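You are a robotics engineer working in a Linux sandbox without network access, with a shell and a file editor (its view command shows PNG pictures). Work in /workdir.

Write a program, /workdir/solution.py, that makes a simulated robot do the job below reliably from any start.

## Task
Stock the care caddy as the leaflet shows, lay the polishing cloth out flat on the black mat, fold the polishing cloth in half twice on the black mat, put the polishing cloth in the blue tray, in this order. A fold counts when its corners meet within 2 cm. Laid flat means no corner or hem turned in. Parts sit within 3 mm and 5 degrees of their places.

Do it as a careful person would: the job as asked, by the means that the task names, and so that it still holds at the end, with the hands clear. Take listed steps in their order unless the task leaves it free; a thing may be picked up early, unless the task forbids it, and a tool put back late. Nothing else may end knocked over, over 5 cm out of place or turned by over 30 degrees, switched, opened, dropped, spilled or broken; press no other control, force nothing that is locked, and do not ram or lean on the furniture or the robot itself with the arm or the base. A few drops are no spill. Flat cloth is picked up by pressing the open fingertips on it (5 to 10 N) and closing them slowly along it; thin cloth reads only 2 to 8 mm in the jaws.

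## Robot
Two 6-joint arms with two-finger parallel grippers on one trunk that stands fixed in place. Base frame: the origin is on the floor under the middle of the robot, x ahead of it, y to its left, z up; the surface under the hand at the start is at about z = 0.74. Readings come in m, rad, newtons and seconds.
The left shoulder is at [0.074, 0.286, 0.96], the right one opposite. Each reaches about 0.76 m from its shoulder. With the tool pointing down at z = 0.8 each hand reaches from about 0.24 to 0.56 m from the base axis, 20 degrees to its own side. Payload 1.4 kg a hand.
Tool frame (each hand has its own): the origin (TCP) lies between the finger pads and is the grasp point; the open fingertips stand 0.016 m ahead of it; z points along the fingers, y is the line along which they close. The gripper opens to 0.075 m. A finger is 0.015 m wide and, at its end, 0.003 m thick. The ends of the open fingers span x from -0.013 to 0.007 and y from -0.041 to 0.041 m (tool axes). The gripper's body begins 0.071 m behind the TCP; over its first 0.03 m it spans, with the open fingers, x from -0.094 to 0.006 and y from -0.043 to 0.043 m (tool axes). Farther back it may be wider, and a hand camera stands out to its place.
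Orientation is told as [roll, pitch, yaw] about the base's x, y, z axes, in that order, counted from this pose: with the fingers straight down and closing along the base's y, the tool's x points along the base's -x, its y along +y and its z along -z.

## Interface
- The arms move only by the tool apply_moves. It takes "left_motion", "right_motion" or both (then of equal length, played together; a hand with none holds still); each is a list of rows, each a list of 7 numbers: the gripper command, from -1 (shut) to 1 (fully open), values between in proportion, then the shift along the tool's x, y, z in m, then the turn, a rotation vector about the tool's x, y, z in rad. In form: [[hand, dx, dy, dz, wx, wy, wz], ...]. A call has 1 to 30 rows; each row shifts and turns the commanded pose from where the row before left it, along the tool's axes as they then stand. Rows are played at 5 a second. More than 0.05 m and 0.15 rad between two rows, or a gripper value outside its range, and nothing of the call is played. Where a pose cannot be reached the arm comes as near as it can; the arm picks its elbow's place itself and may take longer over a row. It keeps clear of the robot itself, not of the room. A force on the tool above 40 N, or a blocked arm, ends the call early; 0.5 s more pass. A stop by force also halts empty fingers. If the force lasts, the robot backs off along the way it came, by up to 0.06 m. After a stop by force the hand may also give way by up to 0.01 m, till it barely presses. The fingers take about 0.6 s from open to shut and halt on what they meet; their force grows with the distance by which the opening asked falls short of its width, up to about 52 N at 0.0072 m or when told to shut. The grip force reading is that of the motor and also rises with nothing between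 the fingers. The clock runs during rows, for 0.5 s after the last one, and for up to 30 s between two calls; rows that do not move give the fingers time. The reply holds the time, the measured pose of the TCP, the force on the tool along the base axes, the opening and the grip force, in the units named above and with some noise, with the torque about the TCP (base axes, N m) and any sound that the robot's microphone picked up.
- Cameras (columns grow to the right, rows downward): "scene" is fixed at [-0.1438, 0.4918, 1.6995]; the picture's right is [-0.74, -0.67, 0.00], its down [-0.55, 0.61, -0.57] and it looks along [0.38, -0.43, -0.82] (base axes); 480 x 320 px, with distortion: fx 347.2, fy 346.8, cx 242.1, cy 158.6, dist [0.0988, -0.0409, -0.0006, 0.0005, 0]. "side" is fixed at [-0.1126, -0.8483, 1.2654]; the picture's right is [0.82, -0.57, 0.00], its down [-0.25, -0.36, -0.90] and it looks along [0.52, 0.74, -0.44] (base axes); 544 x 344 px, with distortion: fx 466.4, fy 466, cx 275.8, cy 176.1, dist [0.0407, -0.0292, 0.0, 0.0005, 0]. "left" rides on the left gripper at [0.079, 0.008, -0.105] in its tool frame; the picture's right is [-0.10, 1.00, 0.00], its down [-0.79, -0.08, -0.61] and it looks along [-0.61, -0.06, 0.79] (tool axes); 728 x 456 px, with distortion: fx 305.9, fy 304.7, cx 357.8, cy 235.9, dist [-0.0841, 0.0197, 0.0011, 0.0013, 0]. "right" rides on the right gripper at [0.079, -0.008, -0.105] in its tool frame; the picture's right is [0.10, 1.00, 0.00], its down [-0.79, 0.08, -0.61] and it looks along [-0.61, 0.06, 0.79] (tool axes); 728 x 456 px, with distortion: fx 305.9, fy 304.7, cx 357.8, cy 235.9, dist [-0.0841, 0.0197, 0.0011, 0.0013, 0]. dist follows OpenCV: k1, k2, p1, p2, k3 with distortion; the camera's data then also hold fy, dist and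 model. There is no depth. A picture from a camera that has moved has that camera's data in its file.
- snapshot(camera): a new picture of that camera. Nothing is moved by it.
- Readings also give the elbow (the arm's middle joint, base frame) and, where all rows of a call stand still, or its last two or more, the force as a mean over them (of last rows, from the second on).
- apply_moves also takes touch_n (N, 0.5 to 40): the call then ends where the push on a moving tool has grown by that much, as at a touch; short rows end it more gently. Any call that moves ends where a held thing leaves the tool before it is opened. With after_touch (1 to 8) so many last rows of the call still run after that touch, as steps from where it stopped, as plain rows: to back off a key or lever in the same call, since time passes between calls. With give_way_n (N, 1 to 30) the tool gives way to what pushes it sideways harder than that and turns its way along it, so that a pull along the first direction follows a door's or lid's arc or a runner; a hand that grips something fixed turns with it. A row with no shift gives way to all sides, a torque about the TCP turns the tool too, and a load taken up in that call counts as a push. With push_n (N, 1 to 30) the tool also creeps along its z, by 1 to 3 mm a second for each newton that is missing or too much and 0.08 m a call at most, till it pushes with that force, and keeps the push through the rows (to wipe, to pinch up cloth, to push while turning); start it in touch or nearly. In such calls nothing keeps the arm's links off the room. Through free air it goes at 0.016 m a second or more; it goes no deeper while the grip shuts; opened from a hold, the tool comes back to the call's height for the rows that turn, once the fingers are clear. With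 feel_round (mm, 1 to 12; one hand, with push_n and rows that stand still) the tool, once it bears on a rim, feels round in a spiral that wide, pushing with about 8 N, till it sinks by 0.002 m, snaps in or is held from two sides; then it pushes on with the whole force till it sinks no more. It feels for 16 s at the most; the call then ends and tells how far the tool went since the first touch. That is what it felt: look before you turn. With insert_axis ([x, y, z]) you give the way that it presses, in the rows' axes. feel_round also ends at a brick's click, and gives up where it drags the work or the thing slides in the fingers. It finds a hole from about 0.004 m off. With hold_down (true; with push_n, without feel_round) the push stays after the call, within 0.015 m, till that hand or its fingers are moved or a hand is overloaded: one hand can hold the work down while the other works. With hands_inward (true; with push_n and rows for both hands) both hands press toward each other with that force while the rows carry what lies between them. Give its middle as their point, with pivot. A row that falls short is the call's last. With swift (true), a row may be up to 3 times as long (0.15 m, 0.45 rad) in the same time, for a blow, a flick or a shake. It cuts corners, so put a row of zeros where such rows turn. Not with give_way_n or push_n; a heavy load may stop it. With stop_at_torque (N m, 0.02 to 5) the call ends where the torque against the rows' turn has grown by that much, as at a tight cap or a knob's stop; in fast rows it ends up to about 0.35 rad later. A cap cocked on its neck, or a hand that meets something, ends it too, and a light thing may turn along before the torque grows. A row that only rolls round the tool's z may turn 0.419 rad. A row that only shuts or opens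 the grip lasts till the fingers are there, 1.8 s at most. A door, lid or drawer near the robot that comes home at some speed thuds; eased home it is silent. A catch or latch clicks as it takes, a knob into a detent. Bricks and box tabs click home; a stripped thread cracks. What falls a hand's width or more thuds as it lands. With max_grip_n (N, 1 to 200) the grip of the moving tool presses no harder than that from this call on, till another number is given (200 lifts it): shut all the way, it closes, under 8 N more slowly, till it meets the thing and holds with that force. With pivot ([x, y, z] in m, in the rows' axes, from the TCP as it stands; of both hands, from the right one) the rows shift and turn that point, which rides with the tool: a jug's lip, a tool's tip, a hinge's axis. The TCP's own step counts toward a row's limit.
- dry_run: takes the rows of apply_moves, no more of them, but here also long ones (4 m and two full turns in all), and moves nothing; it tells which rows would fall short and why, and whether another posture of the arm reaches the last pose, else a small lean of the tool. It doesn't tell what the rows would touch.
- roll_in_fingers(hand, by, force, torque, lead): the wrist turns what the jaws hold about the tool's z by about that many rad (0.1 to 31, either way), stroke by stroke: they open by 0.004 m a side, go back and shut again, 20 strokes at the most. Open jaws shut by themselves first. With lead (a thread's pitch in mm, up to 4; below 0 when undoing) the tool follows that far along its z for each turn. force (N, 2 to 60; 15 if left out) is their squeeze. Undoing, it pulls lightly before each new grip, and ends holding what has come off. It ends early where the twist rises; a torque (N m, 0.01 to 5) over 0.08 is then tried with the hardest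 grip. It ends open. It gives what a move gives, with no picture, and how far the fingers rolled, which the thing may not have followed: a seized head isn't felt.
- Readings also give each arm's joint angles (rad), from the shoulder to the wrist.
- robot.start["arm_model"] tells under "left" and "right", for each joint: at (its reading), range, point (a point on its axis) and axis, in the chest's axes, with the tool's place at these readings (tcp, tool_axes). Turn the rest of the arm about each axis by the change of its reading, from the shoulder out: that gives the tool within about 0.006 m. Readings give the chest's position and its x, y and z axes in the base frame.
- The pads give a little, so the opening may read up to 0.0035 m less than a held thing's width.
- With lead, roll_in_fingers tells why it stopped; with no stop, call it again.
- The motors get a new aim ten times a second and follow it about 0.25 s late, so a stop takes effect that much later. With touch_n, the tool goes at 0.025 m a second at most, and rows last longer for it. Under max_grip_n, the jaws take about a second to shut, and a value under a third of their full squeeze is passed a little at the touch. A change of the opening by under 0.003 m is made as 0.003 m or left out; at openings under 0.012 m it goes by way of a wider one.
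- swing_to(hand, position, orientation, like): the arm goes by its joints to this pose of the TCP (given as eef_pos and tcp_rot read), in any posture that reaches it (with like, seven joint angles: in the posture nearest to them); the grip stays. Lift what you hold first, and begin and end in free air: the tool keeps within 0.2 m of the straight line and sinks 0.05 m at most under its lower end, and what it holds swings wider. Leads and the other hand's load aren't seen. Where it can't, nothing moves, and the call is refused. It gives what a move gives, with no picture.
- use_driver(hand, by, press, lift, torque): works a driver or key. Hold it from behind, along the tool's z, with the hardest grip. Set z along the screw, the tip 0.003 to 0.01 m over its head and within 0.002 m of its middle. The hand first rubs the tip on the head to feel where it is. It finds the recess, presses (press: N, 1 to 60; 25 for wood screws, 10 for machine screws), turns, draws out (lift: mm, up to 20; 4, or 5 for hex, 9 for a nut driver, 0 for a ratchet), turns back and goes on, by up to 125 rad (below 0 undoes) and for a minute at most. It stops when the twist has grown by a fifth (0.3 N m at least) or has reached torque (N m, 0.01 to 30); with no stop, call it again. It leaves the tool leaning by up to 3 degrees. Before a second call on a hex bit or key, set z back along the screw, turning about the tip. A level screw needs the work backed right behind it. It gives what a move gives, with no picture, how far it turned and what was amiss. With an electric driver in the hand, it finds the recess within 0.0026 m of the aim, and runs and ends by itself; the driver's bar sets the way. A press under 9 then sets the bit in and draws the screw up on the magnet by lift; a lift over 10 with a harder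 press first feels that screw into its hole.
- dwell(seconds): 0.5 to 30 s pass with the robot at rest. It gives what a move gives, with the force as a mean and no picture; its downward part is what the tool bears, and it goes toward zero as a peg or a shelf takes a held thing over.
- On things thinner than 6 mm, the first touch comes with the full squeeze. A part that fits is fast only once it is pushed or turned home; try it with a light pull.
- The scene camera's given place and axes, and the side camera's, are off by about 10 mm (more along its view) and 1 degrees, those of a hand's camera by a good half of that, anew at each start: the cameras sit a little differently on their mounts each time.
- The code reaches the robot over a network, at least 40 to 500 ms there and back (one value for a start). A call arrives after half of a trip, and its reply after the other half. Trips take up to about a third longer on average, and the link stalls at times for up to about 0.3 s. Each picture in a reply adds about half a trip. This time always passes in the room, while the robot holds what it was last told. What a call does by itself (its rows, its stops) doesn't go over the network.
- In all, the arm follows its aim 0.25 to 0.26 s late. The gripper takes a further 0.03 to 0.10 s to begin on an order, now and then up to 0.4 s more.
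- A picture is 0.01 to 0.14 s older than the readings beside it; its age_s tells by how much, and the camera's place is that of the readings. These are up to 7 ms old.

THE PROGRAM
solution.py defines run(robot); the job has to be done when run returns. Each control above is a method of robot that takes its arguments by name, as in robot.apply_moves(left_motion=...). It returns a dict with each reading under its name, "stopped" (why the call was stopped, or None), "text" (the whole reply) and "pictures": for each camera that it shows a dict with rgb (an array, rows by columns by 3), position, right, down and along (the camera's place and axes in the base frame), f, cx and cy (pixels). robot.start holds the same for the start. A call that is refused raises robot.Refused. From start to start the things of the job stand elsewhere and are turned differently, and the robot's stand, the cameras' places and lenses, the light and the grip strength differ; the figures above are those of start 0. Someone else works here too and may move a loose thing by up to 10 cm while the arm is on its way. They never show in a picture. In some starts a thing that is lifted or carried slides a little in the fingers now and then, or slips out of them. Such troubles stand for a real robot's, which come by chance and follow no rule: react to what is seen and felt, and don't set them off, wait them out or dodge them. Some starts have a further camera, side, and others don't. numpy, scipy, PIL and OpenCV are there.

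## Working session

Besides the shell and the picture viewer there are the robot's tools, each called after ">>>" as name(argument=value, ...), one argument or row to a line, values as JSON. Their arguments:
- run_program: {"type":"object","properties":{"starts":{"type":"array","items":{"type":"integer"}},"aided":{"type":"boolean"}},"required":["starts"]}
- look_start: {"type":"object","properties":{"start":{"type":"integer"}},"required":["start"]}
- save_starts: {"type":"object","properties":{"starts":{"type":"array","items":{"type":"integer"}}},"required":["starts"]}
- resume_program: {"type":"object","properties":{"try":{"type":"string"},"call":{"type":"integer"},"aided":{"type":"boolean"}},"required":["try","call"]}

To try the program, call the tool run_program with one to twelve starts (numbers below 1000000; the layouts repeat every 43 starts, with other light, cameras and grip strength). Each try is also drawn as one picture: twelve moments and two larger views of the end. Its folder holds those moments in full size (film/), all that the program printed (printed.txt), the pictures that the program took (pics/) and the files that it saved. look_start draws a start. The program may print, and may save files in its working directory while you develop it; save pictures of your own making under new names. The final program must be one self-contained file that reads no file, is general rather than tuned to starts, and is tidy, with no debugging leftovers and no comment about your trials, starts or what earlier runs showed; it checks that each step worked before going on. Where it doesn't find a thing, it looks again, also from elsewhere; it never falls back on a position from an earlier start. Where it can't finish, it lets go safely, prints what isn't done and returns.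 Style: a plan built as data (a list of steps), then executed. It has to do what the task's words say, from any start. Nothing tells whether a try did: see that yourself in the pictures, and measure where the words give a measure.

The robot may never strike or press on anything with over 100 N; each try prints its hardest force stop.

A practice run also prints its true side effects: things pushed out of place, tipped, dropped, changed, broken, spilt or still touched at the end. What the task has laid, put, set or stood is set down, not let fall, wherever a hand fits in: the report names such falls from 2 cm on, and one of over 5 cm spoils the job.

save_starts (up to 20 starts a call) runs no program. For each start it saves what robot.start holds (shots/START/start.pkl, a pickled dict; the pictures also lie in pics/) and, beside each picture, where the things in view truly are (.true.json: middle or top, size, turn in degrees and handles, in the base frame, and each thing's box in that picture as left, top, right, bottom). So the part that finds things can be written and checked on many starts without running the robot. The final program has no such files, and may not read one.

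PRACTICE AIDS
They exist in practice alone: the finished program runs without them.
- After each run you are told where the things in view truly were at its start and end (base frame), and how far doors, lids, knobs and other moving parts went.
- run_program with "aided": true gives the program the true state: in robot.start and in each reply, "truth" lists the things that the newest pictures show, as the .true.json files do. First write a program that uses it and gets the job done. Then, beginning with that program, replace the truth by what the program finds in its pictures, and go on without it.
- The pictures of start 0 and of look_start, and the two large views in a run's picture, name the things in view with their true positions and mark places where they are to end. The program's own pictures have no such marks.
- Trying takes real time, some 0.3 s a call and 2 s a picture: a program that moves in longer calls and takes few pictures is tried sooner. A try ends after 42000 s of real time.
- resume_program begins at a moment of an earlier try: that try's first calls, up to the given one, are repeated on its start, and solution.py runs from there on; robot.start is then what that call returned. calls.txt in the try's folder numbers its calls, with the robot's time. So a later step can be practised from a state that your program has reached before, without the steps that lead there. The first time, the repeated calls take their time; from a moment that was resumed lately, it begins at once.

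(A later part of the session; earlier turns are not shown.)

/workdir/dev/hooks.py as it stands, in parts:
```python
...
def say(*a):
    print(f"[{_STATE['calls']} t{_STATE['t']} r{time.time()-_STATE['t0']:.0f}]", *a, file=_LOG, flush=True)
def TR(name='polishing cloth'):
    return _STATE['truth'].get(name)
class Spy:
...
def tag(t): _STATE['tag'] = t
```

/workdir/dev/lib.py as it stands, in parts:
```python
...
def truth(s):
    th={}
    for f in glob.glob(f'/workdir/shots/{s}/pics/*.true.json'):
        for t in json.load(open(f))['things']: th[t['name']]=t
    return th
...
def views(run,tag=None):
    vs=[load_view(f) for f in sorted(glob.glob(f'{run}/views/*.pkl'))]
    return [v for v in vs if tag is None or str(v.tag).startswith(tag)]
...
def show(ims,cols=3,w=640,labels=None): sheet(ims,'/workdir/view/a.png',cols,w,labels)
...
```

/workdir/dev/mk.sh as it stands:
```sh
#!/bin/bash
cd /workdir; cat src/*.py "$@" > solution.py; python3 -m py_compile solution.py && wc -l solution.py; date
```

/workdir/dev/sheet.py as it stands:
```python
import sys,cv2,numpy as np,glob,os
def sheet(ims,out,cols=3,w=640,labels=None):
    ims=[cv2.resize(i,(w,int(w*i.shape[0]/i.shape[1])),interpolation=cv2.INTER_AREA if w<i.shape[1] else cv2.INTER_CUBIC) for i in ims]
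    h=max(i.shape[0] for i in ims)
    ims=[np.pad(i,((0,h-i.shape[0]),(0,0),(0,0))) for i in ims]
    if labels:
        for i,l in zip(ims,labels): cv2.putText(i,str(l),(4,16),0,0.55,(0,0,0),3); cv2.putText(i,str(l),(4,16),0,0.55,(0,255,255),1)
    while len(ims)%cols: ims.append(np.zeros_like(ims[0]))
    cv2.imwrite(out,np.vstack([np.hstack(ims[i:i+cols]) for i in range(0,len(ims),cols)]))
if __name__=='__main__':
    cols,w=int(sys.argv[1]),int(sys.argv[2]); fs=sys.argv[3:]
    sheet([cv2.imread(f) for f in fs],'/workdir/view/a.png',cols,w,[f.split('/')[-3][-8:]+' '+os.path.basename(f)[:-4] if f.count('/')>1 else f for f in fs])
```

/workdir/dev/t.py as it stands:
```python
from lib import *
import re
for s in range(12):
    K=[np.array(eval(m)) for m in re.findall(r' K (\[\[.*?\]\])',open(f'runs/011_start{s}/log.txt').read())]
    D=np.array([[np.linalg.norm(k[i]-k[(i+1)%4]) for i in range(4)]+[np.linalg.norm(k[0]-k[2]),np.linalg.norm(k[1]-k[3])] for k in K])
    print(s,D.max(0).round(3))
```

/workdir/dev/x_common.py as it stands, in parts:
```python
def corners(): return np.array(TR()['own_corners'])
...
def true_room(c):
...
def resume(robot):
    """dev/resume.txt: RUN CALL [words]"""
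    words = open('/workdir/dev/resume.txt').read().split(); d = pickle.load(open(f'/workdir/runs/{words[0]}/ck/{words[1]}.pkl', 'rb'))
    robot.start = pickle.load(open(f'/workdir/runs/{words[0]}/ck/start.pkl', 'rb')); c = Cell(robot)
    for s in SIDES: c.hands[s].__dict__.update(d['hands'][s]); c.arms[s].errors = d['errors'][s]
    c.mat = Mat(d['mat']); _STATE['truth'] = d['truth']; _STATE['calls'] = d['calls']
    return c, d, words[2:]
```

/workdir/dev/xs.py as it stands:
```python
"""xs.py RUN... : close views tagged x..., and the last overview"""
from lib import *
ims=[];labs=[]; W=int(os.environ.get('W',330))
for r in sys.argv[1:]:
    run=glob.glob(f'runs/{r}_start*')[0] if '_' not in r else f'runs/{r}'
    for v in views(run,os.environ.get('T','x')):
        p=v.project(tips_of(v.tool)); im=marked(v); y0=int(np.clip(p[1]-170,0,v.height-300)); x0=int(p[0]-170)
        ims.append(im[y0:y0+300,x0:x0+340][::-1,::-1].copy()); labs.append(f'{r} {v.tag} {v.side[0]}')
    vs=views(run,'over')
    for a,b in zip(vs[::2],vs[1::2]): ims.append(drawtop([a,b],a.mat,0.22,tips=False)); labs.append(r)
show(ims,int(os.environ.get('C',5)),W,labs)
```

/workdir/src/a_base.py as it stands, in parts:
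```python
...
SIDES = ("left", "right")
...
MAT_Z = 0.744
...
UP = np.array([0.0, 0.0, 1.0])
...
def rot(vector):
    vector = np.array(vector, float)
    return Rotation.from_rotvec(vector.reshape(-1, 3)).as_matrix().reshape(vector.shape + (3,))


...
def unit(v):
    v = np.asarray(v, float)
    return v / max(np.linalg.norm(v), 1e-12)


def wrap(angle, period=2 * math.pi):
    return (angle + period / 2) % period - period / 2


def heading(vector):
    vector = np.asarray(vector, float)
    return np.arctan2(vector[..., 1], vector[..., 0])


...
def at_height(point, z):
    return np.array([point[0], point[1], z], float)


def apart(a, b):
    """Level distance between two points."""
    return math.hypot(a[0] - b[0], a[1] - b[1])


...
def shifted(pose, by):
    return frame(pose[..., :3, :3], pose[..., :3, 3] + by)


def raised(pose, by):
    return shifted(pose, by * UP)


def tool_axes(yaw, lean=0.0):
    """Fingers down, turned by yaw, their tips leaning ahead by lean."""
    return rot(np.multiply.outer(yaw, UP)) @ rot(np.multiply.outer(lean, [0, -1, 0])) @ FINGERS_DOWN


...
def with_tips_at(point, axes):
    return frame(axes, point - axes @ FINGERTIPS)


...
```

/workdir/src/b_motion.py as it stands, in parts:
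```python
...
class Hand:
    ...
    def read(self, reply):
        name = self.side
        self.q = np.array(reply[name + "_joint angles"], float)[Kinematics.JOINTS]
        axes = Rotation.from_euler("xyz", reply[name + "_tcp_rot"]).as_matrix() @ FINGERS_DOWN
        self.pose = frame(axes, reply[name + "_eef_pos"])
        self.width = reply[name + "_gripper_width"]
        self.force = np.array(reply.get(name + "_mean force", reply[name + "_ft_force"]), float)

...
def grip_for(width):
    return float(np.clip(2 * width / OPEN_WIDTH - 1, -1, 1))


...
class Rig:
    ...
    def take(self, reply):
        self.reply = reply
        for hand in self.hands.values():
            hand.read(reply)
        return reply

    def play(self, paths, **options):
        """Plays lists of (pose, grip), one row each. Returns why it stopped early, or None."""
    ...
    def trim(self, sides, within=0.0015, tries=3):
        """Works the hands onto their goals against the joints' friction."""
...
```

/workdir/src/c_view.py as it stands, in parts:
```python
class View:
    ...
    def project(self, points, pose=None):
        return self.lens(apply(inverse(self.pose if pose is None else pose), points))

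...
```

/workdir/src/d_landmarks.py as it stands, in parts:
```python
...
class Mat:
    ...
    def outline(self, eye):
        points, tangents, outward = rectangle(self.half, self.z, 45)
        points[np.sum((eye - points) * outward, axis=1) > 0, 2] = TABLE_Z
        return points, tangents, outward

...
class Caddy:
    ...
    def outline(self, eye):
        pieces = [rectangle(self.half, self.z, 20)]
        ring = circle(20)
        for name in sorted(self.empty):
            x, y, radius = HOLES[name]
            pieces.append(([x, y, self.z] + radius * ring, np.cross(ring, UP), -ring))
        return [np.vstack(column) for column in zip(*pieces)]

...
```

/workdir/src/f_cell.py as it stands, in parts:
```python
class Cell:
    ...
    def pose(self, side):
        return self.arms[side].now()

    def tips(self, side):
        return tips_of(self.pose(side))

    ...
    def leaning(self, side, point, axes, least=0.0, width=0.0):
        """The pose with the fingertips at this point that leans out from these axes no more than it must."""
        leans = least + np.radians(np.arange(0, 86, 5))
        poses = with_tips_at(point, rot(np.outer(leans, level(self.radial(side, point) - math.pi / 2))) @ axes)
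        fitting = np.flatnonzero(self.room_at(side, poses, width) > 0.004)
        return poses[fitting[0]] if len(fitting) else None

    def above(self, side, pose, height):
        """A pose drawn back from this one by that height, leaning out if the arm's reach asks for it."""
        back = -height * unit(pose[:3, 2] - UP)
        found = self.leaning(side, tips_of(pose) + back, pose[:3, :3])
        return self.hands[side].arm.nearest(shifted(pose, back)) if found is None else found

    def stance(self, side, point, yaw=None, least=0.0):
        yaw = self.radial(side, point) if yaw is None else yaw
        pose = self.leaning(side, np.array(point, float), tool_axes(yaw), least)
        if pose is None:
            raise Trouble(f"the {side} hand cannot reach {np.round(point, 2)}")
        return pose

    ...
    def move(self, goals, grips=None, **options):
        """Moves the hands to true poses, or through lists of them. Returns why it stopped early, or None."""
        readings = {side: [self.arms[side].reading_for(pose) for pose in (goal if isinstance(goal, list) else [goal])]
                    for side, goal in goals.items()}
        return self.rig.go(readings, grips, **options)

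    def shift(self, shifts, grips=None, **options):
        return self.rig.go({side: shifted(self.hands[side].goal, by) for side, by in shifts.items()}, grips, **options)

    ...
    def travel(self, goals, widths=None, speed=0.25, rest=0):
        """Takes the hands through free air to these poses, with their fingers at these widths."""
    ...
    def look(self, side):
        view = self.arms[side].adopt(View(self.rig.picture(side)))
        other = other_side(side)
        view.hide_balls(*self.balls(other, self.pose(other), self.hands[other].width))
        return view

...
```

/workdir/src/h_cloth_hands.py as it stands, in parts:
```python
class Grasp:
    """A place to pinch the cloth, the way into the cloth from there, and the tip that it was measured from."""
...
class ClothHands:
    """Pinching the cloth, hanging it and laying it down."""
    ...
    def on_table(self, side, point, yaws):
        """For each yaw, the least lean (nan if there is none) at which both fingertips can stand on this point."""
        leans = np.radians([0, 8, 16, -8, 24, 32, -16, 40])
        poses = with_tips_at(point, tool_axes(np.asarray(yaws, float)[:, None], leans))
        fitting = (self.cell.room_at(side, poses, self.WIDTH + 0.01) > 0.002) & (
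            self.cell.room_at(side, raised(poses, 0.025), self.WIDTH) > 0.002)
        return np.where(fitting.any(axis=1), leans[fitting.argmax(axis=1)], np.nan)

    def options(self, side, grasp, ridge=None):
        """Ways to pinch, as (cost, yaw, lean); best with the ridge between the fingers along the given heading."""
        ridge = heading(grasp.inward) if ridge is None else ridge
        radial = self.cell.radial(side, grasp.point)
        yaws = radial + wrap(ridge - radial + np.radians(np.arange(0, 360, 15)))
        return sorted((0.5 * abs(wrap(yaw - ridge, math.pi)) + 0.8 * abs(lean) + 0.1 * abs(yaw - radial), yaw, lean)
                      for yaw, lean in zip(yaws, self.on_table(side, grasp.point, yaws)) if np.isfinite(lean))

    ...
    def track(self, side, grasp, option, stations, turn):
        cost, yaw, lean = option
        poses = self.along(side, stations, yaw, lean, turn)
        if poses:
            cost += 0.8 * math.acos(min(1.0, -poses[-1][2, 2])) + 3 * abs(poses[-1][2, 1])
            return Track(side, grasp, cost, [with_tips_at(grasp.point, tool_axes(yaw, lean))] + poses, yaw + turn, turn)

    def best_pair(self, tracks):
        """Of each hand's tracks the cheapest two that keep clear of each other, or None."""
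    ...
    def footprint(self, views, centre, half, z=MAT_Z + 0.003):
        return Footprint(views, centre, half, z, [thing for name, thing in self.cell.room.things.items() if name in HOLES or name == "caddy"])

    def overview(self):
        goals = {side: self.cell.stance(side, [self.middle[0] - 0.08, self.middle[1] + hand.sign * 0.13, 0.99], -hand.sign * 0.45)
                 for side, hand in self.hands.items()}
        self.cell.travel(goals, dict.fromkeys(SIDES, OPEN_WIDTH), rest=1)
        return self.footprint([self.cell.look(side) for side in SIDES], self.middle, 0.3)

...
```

View /workdir/view/a.png

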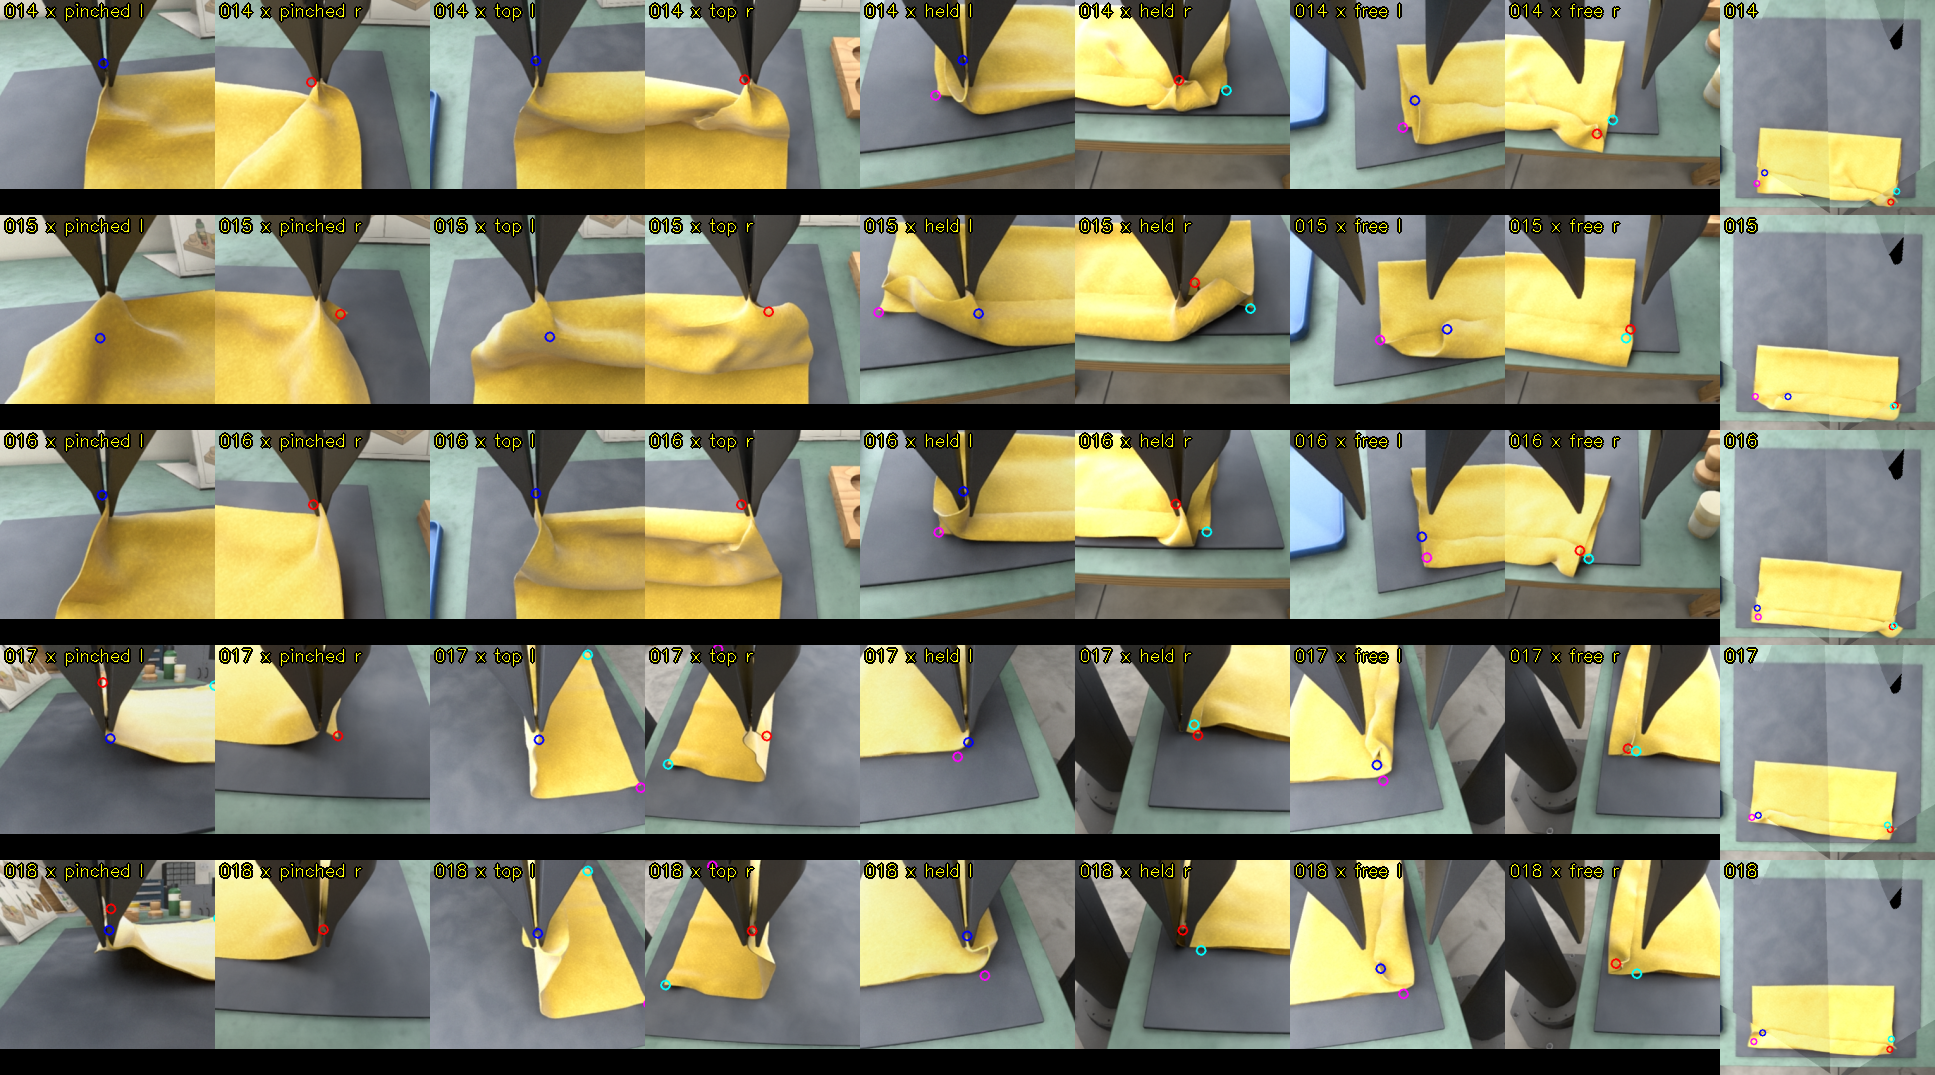

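```bash
cd /workdir; cat > dev/x_fold2.py <<'E'

def square(f):
    box = cv2.minAreaRect((f.outline[:, :2]*1000).astype(np.float32)); w, h = np.array(box[1])/1000
    pts = np.c_[cv2.boxPoints(box)/1000, np.full(4, f.z)]
    near = np.array([f.outline[np.argmin(np.linalg.norm(f.outline-p, axis=1))] for p in pts])
    miss = np.linalg.norm(near-pts, axis=1)
    say('   box %.3f %.3f fill %.3f' % (w, h, f.area/w/h), miss)
    return w, h, f.area/w/h, miss, near
def meet(t):
    k = corners(); D = np.linalg.norm(k[:, None, :2]-k[None, :, :2], axis=2)
    say('MEET', t, {f'{i}{j}': int(D[i, j]*1000) for i in range(4) for j in range(i) if D[i, j] < 0.09}, TR()['lies_open'], 'top', TR()['top_z'], k.tolist())
def sweep_down(start, end, hang, z):
    along = unit((end-start)*[1, 1, 0])
    return [at_height(start + run*hang*along, z + rise*hang) for run, rise in P['profile']] + [at_height(end, z + 0.004)]
def release(c, h, sides, ahead):
    h.cell.rig.play({s: [(shifted(c.hands[s].goal, share*h.WIDTH/2*ahead), grip_for(share*h.WIDTH)) for share in (0.25, 0.5, 0.75, 1, 1)] for s in sides})
    if P['wipe']: c.shift({s: P['wipe']*ahead + 0.006*UP for s in sides}, speed=0.06)
    c.move({s: c.above(s, c.pose(s), 0.06) for s in sides}, persist=True)
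def double(c, h, points, ahead, end_mid, hang, z=MAT_Z, shots=True):
    """points: {side: grasp point}"""
    mid = np.mean(list(points.values()), axis=0); tracks = {}
    span = unit(points['left']-points['right']) if len(points) == 2 else None
    for s, p in points.items():
        ridge = heading(span) if span is not None else heading(ahead[0]) + math.pi/2
        way = ahead[-1]; turn = wrap(heading(way) + math.pi/2 - ridge, math.pi)
        off = rot(turn*UP) @ (p - mid); start = end_mid - P['travel']*hang*way
        st = [(at_height(p, MAT_Z + 0.5*hang), 0.0), (at_height(p, MAT_Z + 1.0*hang), 0.0), (at_height(p, MAT_Z + 1.25*hang), 0.0)] + [(q + off, 1.0) for q in sweep_down(start, end_mid, hang, z)]
        g = Grasp(at_height(p, MAT_Z), -way)
        tracks[s] = [h.track(s, g, (cost + 3*abs(wrap(yaw-ridge, math.pi)), yaw, lean), st, turn) for cost, yaw, lean in h.options(s, g, ridge)]
    best = h.best_pair(tracks) if len(points) == 2 else [min((t for t in tracks[s] if t), key=lambda t: t.cost)]
    say('double', [(round(t.cost, 2), round(math.degrees(t.yaw))) for t in best]); S = [t.side for t in best]
    if not h.take(best): return
    c.move({t.side: t.poses[1:5] for t in best}, speed=0.13); tag('x top'); [c.look(s) for s in SIDES]; meet('top')
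    c.move({t.side: t.poses[5:] for t in best}, speed=0.13); tag('x held'); [c.look(s) for s in S]; meet('held')
    release(c, h, S, way); tag('x free'); [c.look(s) for s in S]; meet('free')
VAR = dict(G=dict(profile=[(0, 1.15), (0.3, 0.93), (0.6, 0.75), (0.9, 0.5), (1.2, 0.25), (1.4, 0.15)], travel=1.7, wipe=0.025))
def run(robot):
    global P
    robot = Spy(robot); c, d, words = resume(robot); true_room(c); h = ClothHands(c)
    n = int(os.path.basename(os.getcwd())[:3]) - int(words[0]); kind = words[1:][n]; say('variant', kind); P = VAR[kind]
    X, Y = np.eye(3)[:2]
    try:
        f = h.footprint([c.look(s) for s in SIDES], h.middle, 0.3); near = square(f)[4]
        o = near[np.argsort(near[:, 1])]; r, l = o[:2].mean(0), o[2:].mean(0); e = unit(l-r)
        double(c, h, dict(left=l-0.012*e, right=r+0.012*e), [-X], at_height(h.middle - 0.10*X, 0), 0.125)
        f = h.overview(); near = square(f)[4]; meet('fold 1')
        o = near[np.argsort(near[:, 1])]; r, l = o[:2].mean(0), o[2:].mean(0); e = unit(l-r)
        c.travel({'right': c.stance('right', [0.33, h.middle[1]-0.27, 0.9], 0.9, 0.5)})
        double(c, h, dict(left=(l+r)/2), [e, Y], at_height((l+r)/2 + 0.10*Y, 0), 0.125)
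        f = h.overview(); near = square(f)[4]; meet('fold 2')
    except Exception: say(traceback.format_exc())
E
echo "012_start8 81 19 G" > dev/resume.txt; dev/mk.sh dev/hooks.py dev/x_common.py dev/x_fold2.py
```

```text
1493 solution.py
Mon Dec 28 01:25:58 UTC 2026
```

>>> resume_program(
  try="runs/012_start8",
  call=81,
  aided=true,
)

```text
start 8: the program ran to its end; ended at 189 s after 37 calls; force stops 0; side effects: none; picture: runs/019_start8/film.png
truly, at the start (base frame, m): floor oil bottle middle [0.314, -0.403, 0.79], turned -117.0 degrees; beeswax jar middle [0.422, -0.539, 0.76], turned 117.0 degrees; felt buffer middle [0.393, -0.356, 0.764], turned 5.0 degrees; light stain pot middle [0.314, -0.329, 0.763], turned 89.0 degrees; dark stain pot middle [0.355, -0.461, 0.763], turned -173.0 degrees; polishing cloth middle [0.61, 0.236, 0.764], its own corners [[0.577, 0.231, 0.741], [0.613, 0.154, 0.741], [0.541, 0.197, 0.779], [0.698, 0.308, 0.741]], 18% lying open; black mat top [0.453, -0.07, 0.744], turned -90.0 degrees; tray top [0.41, 0.253, 0.744], turned -87.0 degrees; care caddy middle [0.523, -0.395, 0.753], turned -90.0 degrees; blue tray middle [0.41, 0.253, 0.75], turned -87.0 degrees
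truly, at the end (base frame, m): floor oil bottle middle [0.314, -0.403, 0.79], turned -117.0 degrees; beeswax jar middle [0.422, -0.539, 0.76], turned 117.0 degrees; felt buffer middle [0.393, -0.356, 0.764], turned 5.0 degrees; light stain pot middle [0.314, -0.329, 0.763], turned 89.0 degrees; dark stain pot middle [0.355, -0.461, 0.763], turned -173.0 degrees; polishing cloth middle [0.399, -0.015, 0.756], its own corners [[0.476, -0.062, 0.76], [0.447, -0.05, 0.757], [0.361, 0.096, 0.745], [0.435, -0.142, 0.749]], 32% lying open; black mat top [0.453, -0.07, 0.744], turned -90.0 degrees; tray top [0.41, 0.253, 0.744], turned -87.0 degrees; blue tray middle [0.41, 0.253, 0.75], turned -87.0 degrees; care caddy middle [0.523, -0.395, 0.753], turned -90.0 degrees
```

```bash
cd /workdir; for r in 019; do grep -vE "let_go|OVER" runs/${r}_start8/log.txt | sed -E "s/\{'centre.*//; s/K \[.*\]\]//" | cut -c1-220; done; C=6 W=310 ./py dev/xs.py 019
```

```text
[81 t0 r1] variant G
[83 t0 r5]    box 0.289 0.287 fill 0.954 [0.005 0.005 0.009 0.002]
[83 t0 r6] double [(np.float64(0.1), -90), (np.float64(0.13), 90)]
[87 t152.1 r51] pinch -> ['left', 'right'] L [0.439 0.057 0.782] 0.0021 R [ 0.422 -0.212  0.784] 0.0023  0.82
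[90 t155.2 r77] MEET top {'21': 26, '30': 30} 0.14 top 0.905 [[0.573, -0.203, 0.761], [0.595, 0.065, 0.79], [0.569, 0.065, 0.749], [0.543, -0.207, 0.763]]
[93 t158.5 r105] MEET held {'21': 32, '30': 16} 0.5 top 0.762 [[0.488, -0.208, 0.761], [0.474, 0.059, 0.762], [0.506, 0.063, 0.745], [0.481, -0.223, 0.75]]
[98 t162.6 r136] MEET free {'21': 32, '30': 18} 0.53 top 0.764 [[0.471, -0.198, 0.764], [0.445, 0.065, 0.762], [0.477, 0.069, 0.745], [0.468, -0.216, 0.751]]
[101 t165.9 r143]    box 0.295 0.155 fill 0.923 [0.013 0.009 0.01  0.003]
[101 t165.9 r143] MEET fold 1 {'21': 32, '30': 18} 0.53 top 0.764 [[0.471, -0.198, 0.764], [0.445, 0.065, 0.762], [0.477, 0.069, 0.745], [0.468, -0.216, 0.751]]
[102 t168.2 r146] double [(np.float64(0.2), 0)]
[106 t176.2 r193] pinch -> ['left'] L [ 0.398 -0.068  0.777] 0.0018 R [ 0.332 -0.347  0.902] 0.0747  0.49
[109 t179.0 r215] MEET top {'10': 39, '30': 22, '31': 49} 0.29 top 0.899 [[0.481, -0.204, 0.775], [0.468, -0.167, 0.766], [0.358, 0.001, 0.745], [0.462, -0.216, 0.747]]
[111 t182.3 r241] MEET held {'10': 28} 0.3 top 0.793 [[0.479, -0.083, 0.781], [0.451, -0.076, 0.768], [0.366, 0.067, 0.745], [0.434, -0.171, 0.75]]
[115 t186.2 r269] MEET free {'10': 32} 0.32 top 0.793 [[0.477, -0.062, 0.76], [0.447, -0.05, 0.757], [0.361, 0.096, 0.745], [0.435, -0.142, 0.749]]
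[118 t188.4 r278]    box 0.157 0.242 fill 0.645 [0.037 0.061 0.049 0.04 ]
[118 t188.4 r278] MEET fold 2 {'10': 31, '30': 89} 0.32 top 0.793 [[0.476, -0.062, 0.76], [0.447, -0.05, 0.757], [0.361, 0.096, 0.745], [0.435, -0.142, 0.749]]
```

View /workdir/view/a.png

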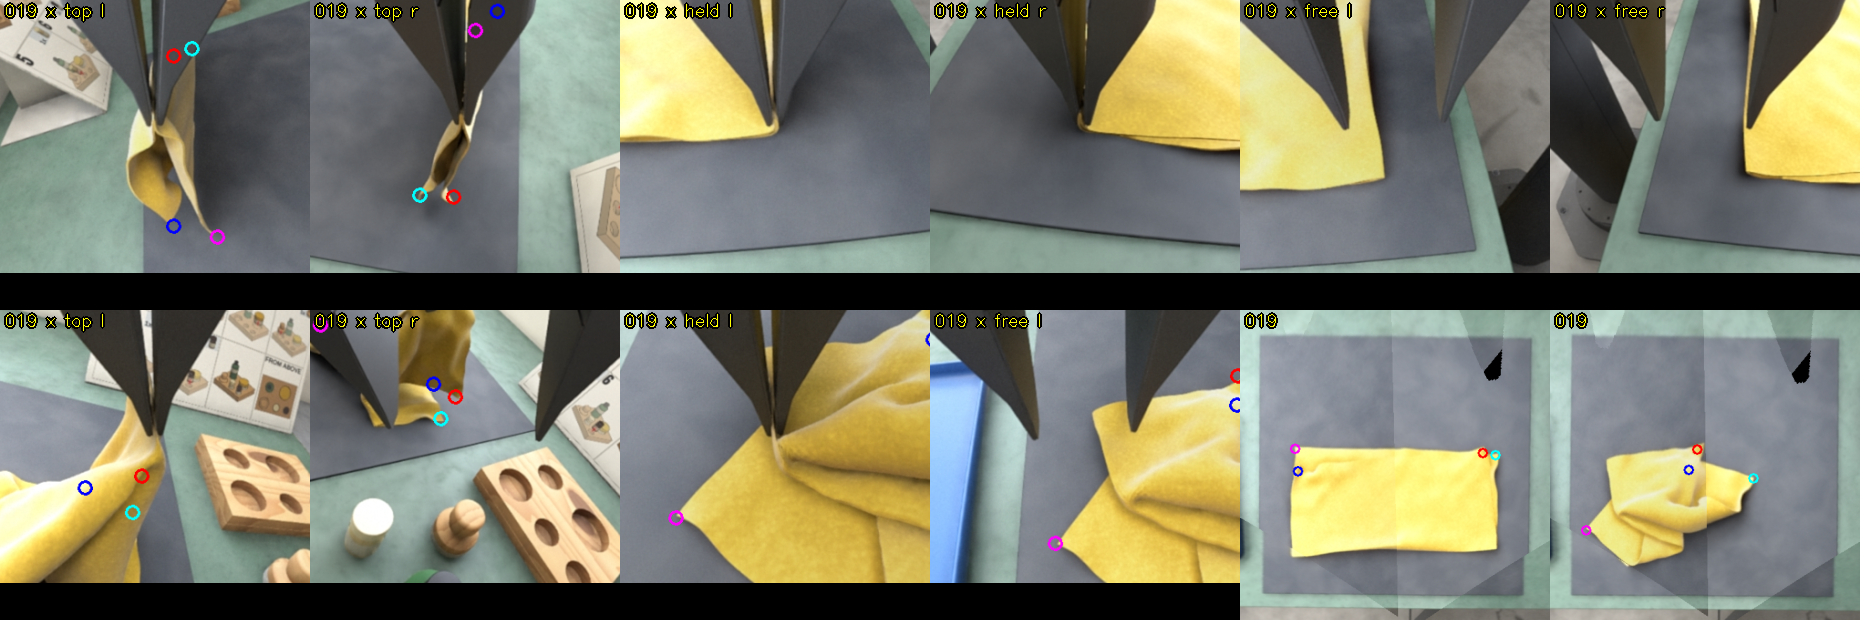

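```bash
cd /workdir; python3 - <<'E'
s=open('dev/x_fold2.py').read()
a=s.index('def sweep_down')
s=s[:a]+'''def release(c, h, sides, ahead, wipe):
    h.cell.rig.play({s: [(shifted(c.hands[s].goal, share*h.WIDTH/2*ahead), grip_for(share*h.WIDTH)) for share in (0.25, 0.5, 0.75, 1, 1)] for s in sides})
    if wipe: c.shift({s: wipe*ahead + 0.006*UP for s in sides}, speed=0.06)
    c.move({s: c.above(s, c.pose(s), 0.06) for s in sides}, persist=True)
def double(c, h, points, way, end):
    mid = np.mean(list(points.values()), axis=0); tracks = {}; ridge = heading(points['left']-points['right'])
    for s, p in points.items():
        turn = wrap(heading(way) + math.pi/2 - ridge, math.pi); off = rot(turn*UP) @ (p - mid) * (1 + P['taut']/0.256)
        st = [(at_height(p, MAT_Z + z), 0.0) for z in (0.07, 0.13, 0.185)] + [(at_height(end - back*way, MAT_Z + z) + off, 1.0) for back, z in P['profile']]
        g = Grasp(at_height(p, MAT_Z), -way)
        tracks[s] = [h.track(s, g, (cost + 3*abs(wrap(yaw-ridge, math.pi)), yaw, lean), st, turn) for cost, yaw, lean in h.options(s, g, ridge)]
    best = h.best_pair(tracks)
    say('double', [(round(t.cost, 2), round(math.degrees(t.yaw))) for t in best], points, corners().tolist())
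    if not h.take(best): return
    c.move({t.side: t.poses[1:5] for t in best}, speed=0.13); tag('x top'); [c.look(s) for s in SIDES]; meet('top')
    c.move({t.side: t.poses[5:] for t in best}, speed=0.13); meet('held')
    release(c, h, SIDES, way, 0.025); meet('free')
def scoop(c, h, s, pose, inward, pin):
    """the inner finger stays while the outer one closes"""
    hand = c.hands[s]; c.move({s: [raised(pose, 0.018), pose]}, speed=0.12, rest=1)
    deeper = np.clip((P.get('force', 7) - hand.force[2]) / 450, -0.012, 0.02); ws = list(np.linspace(h.WIDTH, 0.006, 5)) + [0]
    c.rig.play({s: [(shifted(hand.goal, -deeper*UP + pin*(h.WIDTH-w)/2*inward), grip_for(w)) for w in ws]})
    c.move({s: raised(shifted(pose, pin*h.WIDTH/2*inward), 0.03)}, {s: -1.0}, speed=0.1, persist=True)
    say('scoop', hand.width, 'K-tips', ((corners()-c.tips(s))*1000).round(0).tolist())
def flap(c, h, near):
    s = 'left'; o = near[np.argsort(near[:, 1])]; R, L = [p[np.argsort(-p[:, 0])] for p in (o[:2], o[2:])]
    u = unit(L.mean(0)-R.mean(0)); a = R[0] + P['s']*unit(R[1]-R[0]); b = L[0] + P['s']*unit(L[1]-L[0]); D = apart(a, b)
    g = Grasp(at_height(a + (P['du'] - P['pin']*0)*u, MAT_Z), u); yaw = wrap(heading(u) - math.pi/2); lean = h.on_table(s, g.point, [yaw])[0]
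    c.travel({'right': c.stance('right', [0.30, h.middle[1]-0.30, 0.88], 0.9, 0.5)})
    pose = with_tips_at(g.point, tool_axes(yaw, lean)); c.travel({s: c.above(s, pose, 0.05)}, {s: h.WIDTH}, rest=1); c.rig.trim([s])
    scoop(c, h, s, pose, u, P['pin']); tag('x pinched'); c.look(s); c.look('right')
    a2 = g.point + P['pin']*h.WIDTH/2*u; end = at_height(b - P['short']*u, MAT_Z + 0.012); axis = np.cross(UP, u); poses = []
    for share, up in ((0.12, 0.35), (0.3, 0.8), (0.5, 1.0), (0.7, 0.88), (0.88, 0.55), (0.98, 0.2), (1.0, 0.0)):
        point = at_height(a2 + share*(end-a2), end[2] + up*P['high']*D); axes = rot(math.radians(P['tilt'])*min(1, 1.3*share)*axis) @ tool_axes(yaw, lean)
        poses.append(c.leaning(s, point, axes))
    say('tool z at end', poses[-1][:3, 2])
    c.move({s: poses[:4]}, speed=0.13); tag('x top'); c.look(s); c.look('right')
    c.move({s: poses[4:]}, speed=0.13); tag('x held'); c.look(s); c.look('right'); meet('held'); say('K-tips', ((corners()-c.tips(s))*1000).round(0).tolist())
    y = c.pose(s)[:3, 1]; y = y*np.sign(y[2]) if abs(y[2]) > 0.1 else -u
    goal = c.hands[s].goal; c.rig.play({s: [(shifted(goal, k*0.012*y*(1 if abs(y[2]) > 0.1 else -1)), grip_for(k*0.024)) for k in (0.33, 0.66, 1, 1)]})
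    c.shift({s: 0.04*u + 0.004*UP}, speed=0.06); c.shift({s: 0.02*u + 0.06*UP}); tag('x free'); c.look(s); meet('free')
G = dict(profile=[(0.21, 0.185), (0.205, 0.135), (0.19, 0.115), (0.13, 0.105), (0.07, 0.06), (0.03, 0.025), (0.008, 0.012), (0, 0.004)], taut=0.008)
F = dict(s=0.04, du=0.008, pin=1, tilt=35, short=0.02, high=0.42)
VAR = dict(G=G, F1=F, F2=dict(F, s=0.012), F3=dict(F, s=0.07), F4=dict(F, pin=0), F5=dict(F, pin=0, du=0.018), F6=dict(F, du=0.0))
def run(robot):
    global P
    robot = Spy(robot); c, d, words = resume(robot); true_room(c); h = ClothHands(c)
    n = int(os.path.basename(os.getcwd())[:3]) - int(words[0]); kind = words[1:][n]; say('variant', kind); P = VAR[kind]
    X, Y = np.eye(3)[:2]
    try:
        f = h.footprint([c.look(s) for s in SIDES], h.middle, 0.3); near = square(f)[4]
        if kind[0] == 'G':
            o = near[np.argsort(near[:, 1])]; r, l = o[:2].mean(0), o[2:].mean(0); e = unit(l-r)
            double(c, h, dict(left=l-0.012*e, right=r+0.012*e), -X, at_height(h.middle - 0.10*X, 0))
        else: flap(c, h, near)
        f = h.overview(); near = square(f)[4]; meet('end')
    except Exception: say(traceback.format_exc())
'''
open('dev/x_fold2.py','w').write(s)
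E
echo "012_start8 81 20 G" > dev/resume.txt; dev/mk.sh dev/hooks.py dev/x_common.py dev/x_fold2.py
```

```text
1510 solution.py
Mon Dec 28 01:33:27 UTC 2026
```

>>> resume_program(
  try="runs/012_start8",
  call=81,
  aided=true,
)

```text
start 8: the program ran to its end; ended at 166 s after 16 calls; force stops 0; side effects: none; picture: runs/020_start8/film.png
truly, at the start (base frame, m): floor oil bottle middle [0.314, -0.403, 0.79], turned -117.0 degrees; beeswax jar middle [0.422, -0.539, 0.76], turned 117.0 degrees; felt buffer middle [0.393, -0.356, 0.764], turned 5.0 degrees; light stain pot middle [0.314, -0.329, 0.763], turned 89.0 degrees; dark stain pot middle [0.355, -0.461, 0.763], turned -173.0 degrees; polishing cloth middle [0.61, 0.236, 0.764], its own corners [[0.577, 0.231, 0.741], [0.613, 0.154, 0.741], [0.541, 0.197, 0.779], [0.698, 0.308, 0.741]], 18% lying open; black mat top [0.453, -0.07, 0.744], turned -90.0 degrees; tray top [0.41, 0.253, 0.744], turned -87.0 degrees; care caddy middle [0.523, -0.395, 0.753], turned -90.0 degrees; blue tray middle [0.41, 0.253, 0.75], turned -87.0 degrees
truly, at the end (base frame, m): floor oil bottle middle [0.314, -0.403, 0.79], turned -117.0 degrees; beeswax jar middle [0.422, -0.539, 0.76], turned 117.0 degrees; felt buffer middle [0.393, -0.356, 0.764], turned 5.0 degrees; light stain pot middle [0.314, -0.329, 0.763], turned 89.0 degrees; dark stain pot middle [0.355, -0.461, 0.763], turned -173.0 degrees; polishing cloth middle [0.403, -0.066, 0.747], its own corners [[0.47, -0.194, 0.765], [0.449, 0.072, 0.76], [0.479, 0.072, 0.745], [0.472, -0.211, 0.751]], 53% lying open; black mat top [0.453, -0.07, 0.744], turned -90.0 degrees; tray top [0.41, 0.253, 0.744], turned -87.0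 degrees; blue tray middle [0.41, 0.253, 0.75], turned -87.0 degrees; care caddy middle [0.523, -0.395, 0.753], turned -90.0 degrees
```

```bash
cd /workdir; for r in 020; do grep -vE "let_go" runs/${r}_start8/log.txt | sed -E "s/\{'centre.*//; s/K \[.*\]\]//" | cut -c1-320; done; C=3 W=450 ./py dev/xs.py 020; ls runs/020_start8/ck; tail -3 runs/020_start8/calls.txt
```

```text
[81 t0 r1] variant G
[83 t0 r4]    box 0.289 0.287 fill 0.954 [0.005 0.005 0.009 0.002]
[83 t0 r5] double [(np.float64(0.1), -90), (np.float64(0.13), 90)] {'left': array([0.437, 0.051, 0.747]), 'right': array([ 0.422, -0.205,  0.747])} [[0.552, -0.22, 0.761], [0.574, 0.055, 0.752], [0.29, 0.074, 0.749], [0.281, -0.205, 0.753]]
[87 t151.2 r39] pinch -> ['left', 'right'] L [0.439 0.057 0.783] 0.0021 R [ 0.423 -0.213  0.784] 0.0023  0.82
[90 t154.9 r69] MEET top {'21': 22, '30': 25} 0.12 top 0.947 [[0.588, -0.203, 0.805], [0.599, 0.065, 0.834], [0.577, 0.067, 0.792], [0.564, -0.211, 0.801]]
[91 t158.6 r98] MEET held {'21': 29, '30': 15} 0.5 top 0.763 [[0.483, -0.208, 0.763], [0.476, 0.061, 0.76], [0.505, 0.06, 0.745], [0.482, -0.223, 0.75]]
[94 t162.4 r124] MEET free {'21': 29, '30': 17} 0.53 top 0.765 [[0.47, -0.194, 0.765], [0.449, 0.072, 0.76], [0.479, 0.072, 0.745], [0.472, -0.211, 0.751]]
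[97 t165.4 r131] OVER area 0.0422 L [0.377 0.06  0.99 ] 0.0745 R [ 0.375 -0.207  0.991] 0.0747  0.53
[97 t165.4 r131]    box 0.154 0.295 fill 0.929 [0.002 0.009 0.009 0.01 ]
[97 t165.4 r131] MEET end {'21': 29, '30': 17} 0.53 top 0.765 [[0.47, -0.194, 0.765], [0.449, 0.072, 0.76], [0.479, 0.072, 0.745], [0.472, -0.211, 0.751]]
97.pkl
start.pkl
95 165.4 s apply_moves
96 165.5 s snapshot
97 165.7 s snapshot
```

View /workdir/view/a.png

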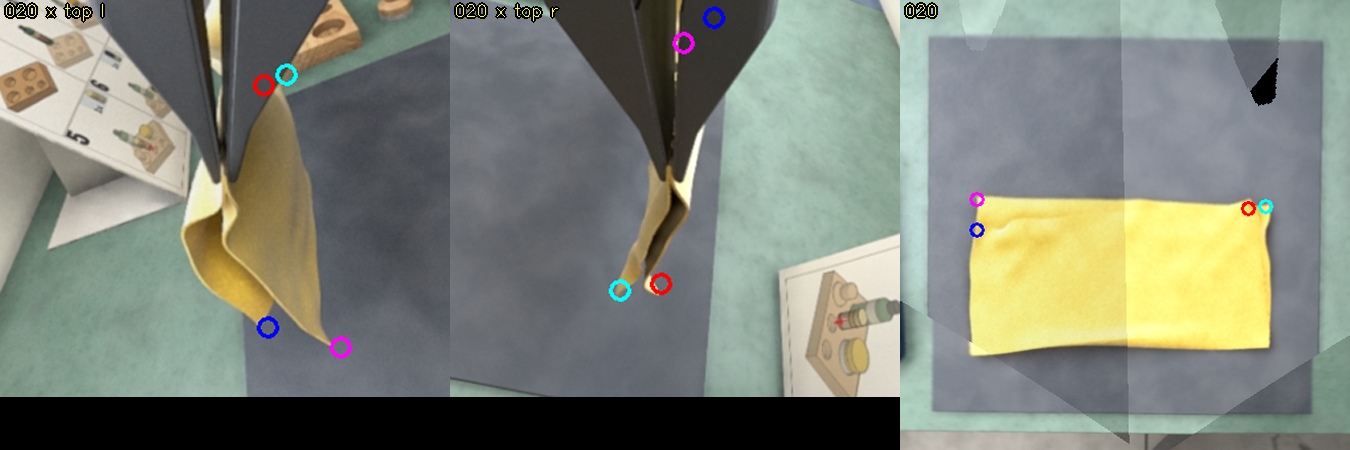

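```bash
cd /workdir; cat > /tmp/a.py <<'E'
from lib import *
ims=[]
vs=views('runs/020_start8','over')+views('runs/017_start8','x free')+views('runs/017_start8','over')
for v in vs:
    k=np.array(v.truth['polishing cloth']['own_corners']); k=k[np.argsort(k[:,1])]; p=v.project(k[2:].mean(0) if v.side=='left' else k[:2].mean(0)); x,y=np.round(p).astype(int); r=50 if 'over' in v.tag else 90
    pad=cv2.copyMakeBorder(v.rgb[...,::-1],200,200,200,200,0)
    ims.append(cv2.resize(pad[y+200-r:y+200+r,x+200-r:x+200+r][::-1,::-1],(450,450),interpolation=cv2.INTER_CUBIC))
show(ims,3,450)
E
cp /tmp/a.py dev/t.py; ./py dev/t.py
```

```text
(no output)
```

View /workdir/view/a.png

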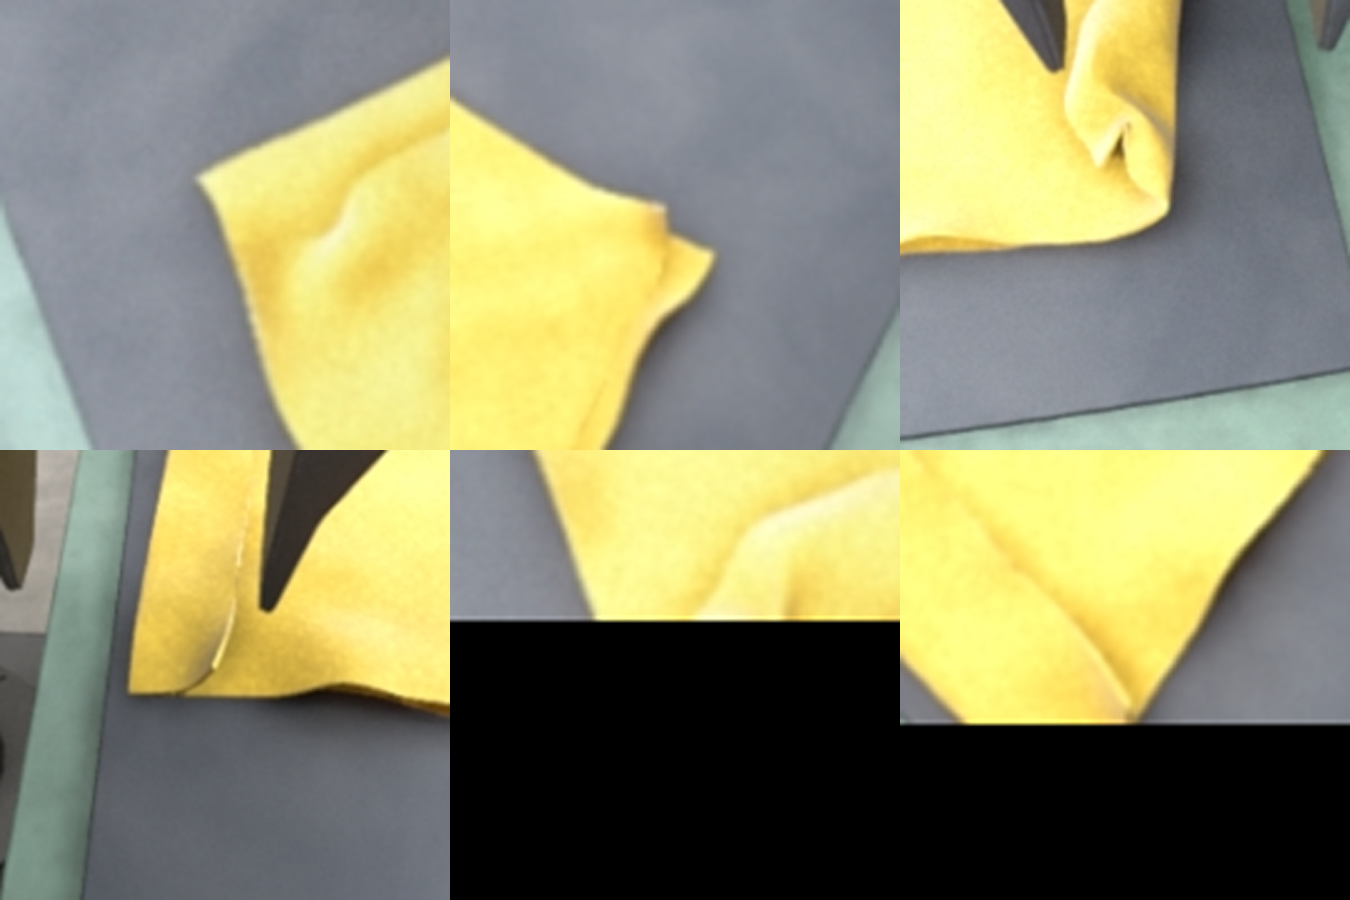

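```bash
cd /workdir; echo "020_start8 97 21 F1 F2 F3 F4 F5 F6" > dev/resume.txt
```

```text
(no output)
```

>>> resume_program(
  try="runs/020_start8",
  call=16,
  aided=true,
)

```text
start 8: the program ran to its end; ended at 44 s after 25 calls; force stops 0; side effects: none; picture: runs/021_start8/film.png
truly, at the start (base frame, m): floor oil bottle middle [0.314, -0.403, 0.79], turned -117.0 degrees; beeswax jar middle [0.422, -0.539, 0.76], turned 117.0 degrees; felt buffer middle [0.393, -0.356, 0.764], turned 5.0 degrees; light stain pot middle [0.314, -0.329, 0.763], turned 89.0 degrees; dark stain pot middle [0.355, -0.461, 0.763], turned -173.0 degrees; polishing cloth middle [0.61, 0.236, 0.764], its own corners [[0.577, 0.231, 0.741], [0.613, 0.154, 0.741], [0.541, 0.197, 0.779], [0.698, 0.308, 0.741]], 18% lying open; black mat top [0.453, -0.07, 0.744], turned -90.0 degrees; tray top [0.41, 0.253, 0.744], turned -87.0 degrees; care caddy middle [0.523, -0.395, 0.753], turned -90.0 degrees; blue tray middle [0.41, 0.253, 0.75], turned -87.0 degrees
truly, at the end (base frame, m): floor oil bottle middle [0.314, -0.403, 0.79], turned -117.0 degrees; beeswax jar middle [0.422, -0.539, 0.76], turned 117.0 degrees; felt buffer middle [0.393, -0.356, 0.764], turned 5.0 degrees; light stain pot middle [0.314, -0.329, 0.763], turned 89.0 degrees; dark stain pot middle [0.355, -0.461, 0.763], turned -173.0 degrees; polishing cloth middle [0.63, 0.249, 0.755], its own corners [[0.631, 0.24, 0.741], [0.638, 0.158, 0.742], [0.565, 0.212, 0.754], [0.71, 0.318, 0.742]], 21% lying open; black mat top [0.453, -0.07, 0.744], turned -90.0 degrees; tray top [0.41, 0.253, 0.744], turned -87.0 degrees; blue tray middle [0.41, 0.253, 0.75], turned -87.0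 degrees; care caddy middle [0.523, -0.395, 0.753], turned -90.0 degrees
```

```bash
cd /workdir; head -3 runs/020_start8/calls.txt; ls runs | tail -1;  for r in 021; do grep -vE "let_go" runs/${r}_start8/log.txt | sed -E "s/\{'centre.*//; s/K \[.*\]\]//" | cut -c1-320; done
```

```text
1 3.8 s apply_moves
2 3.9 s snapshot
3 4.1 s snapshot
021_start8
[97 t0 r31] variant F1
[99 t0 r34]    box 0.108 0.067 fill 0.696 [0.004 0.023 0.024 0.   ]
[107 t32.7 r101] scoop 0.0062 K-tips [[-1.0, 34.0, -25.0], [20.0, -23.0, -22.0], [-49.0, 7.0, 4.0], [108.0, 103.0, -25.0]]
[109 t32.7 r105] tool z at end [ 0.29  -0.586 -0.757]
[115 t36.6 r159] MEET held {'10': 57, '20': 52, '21': 76} 0.17 top 0.784 [[0.62, 0.23, 0.741], [0.635, 0.174, 0.745], [0.57, 0.214, 0.76], [0.706, 0.311, 0.742]]
[115 t36.6 r159] K-tips [[3.0, 24.0, -19.0], [18.0, -32.0, -15.0], [-47.0, 8.0, 0.0], [89.0, 105.0, -18.0]]
[119 t40.7 r194] MEET free {'10': 82, '20': 71} 0.21 top 0.783 [[0.631, 0.24, 0.741], [0.638, 0.158, 0.742], [0.565, 0.212, 0.754], [0.71, 0.318, 0.742]]
[122 t44.1 r202] OVER area 0.0064 L [0.372 0.058 0.985] 0.075 R [ 0.372 -0.202  0.985] 0.075  0.21
[122 t44.1 r202]    box 0.128 0.070 fill 0.711 [0.001 0.019 0.035 0.011]
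[122 t44.1 r202] MEET end {'10': 82, '20': 71} 0.21 top 0.783 [[0.631, 0.24, 0.741], [0.638, 0.158, 0.742], [0.565, 0.212, 0.754], [0.71, 0.318, 0.742]]
```

```bash
cd /workdir; echo "020_start8 97 22 F1 F2 F3 F4 F5 F6" > dev/resume.txt
```

```text
(no output)
```

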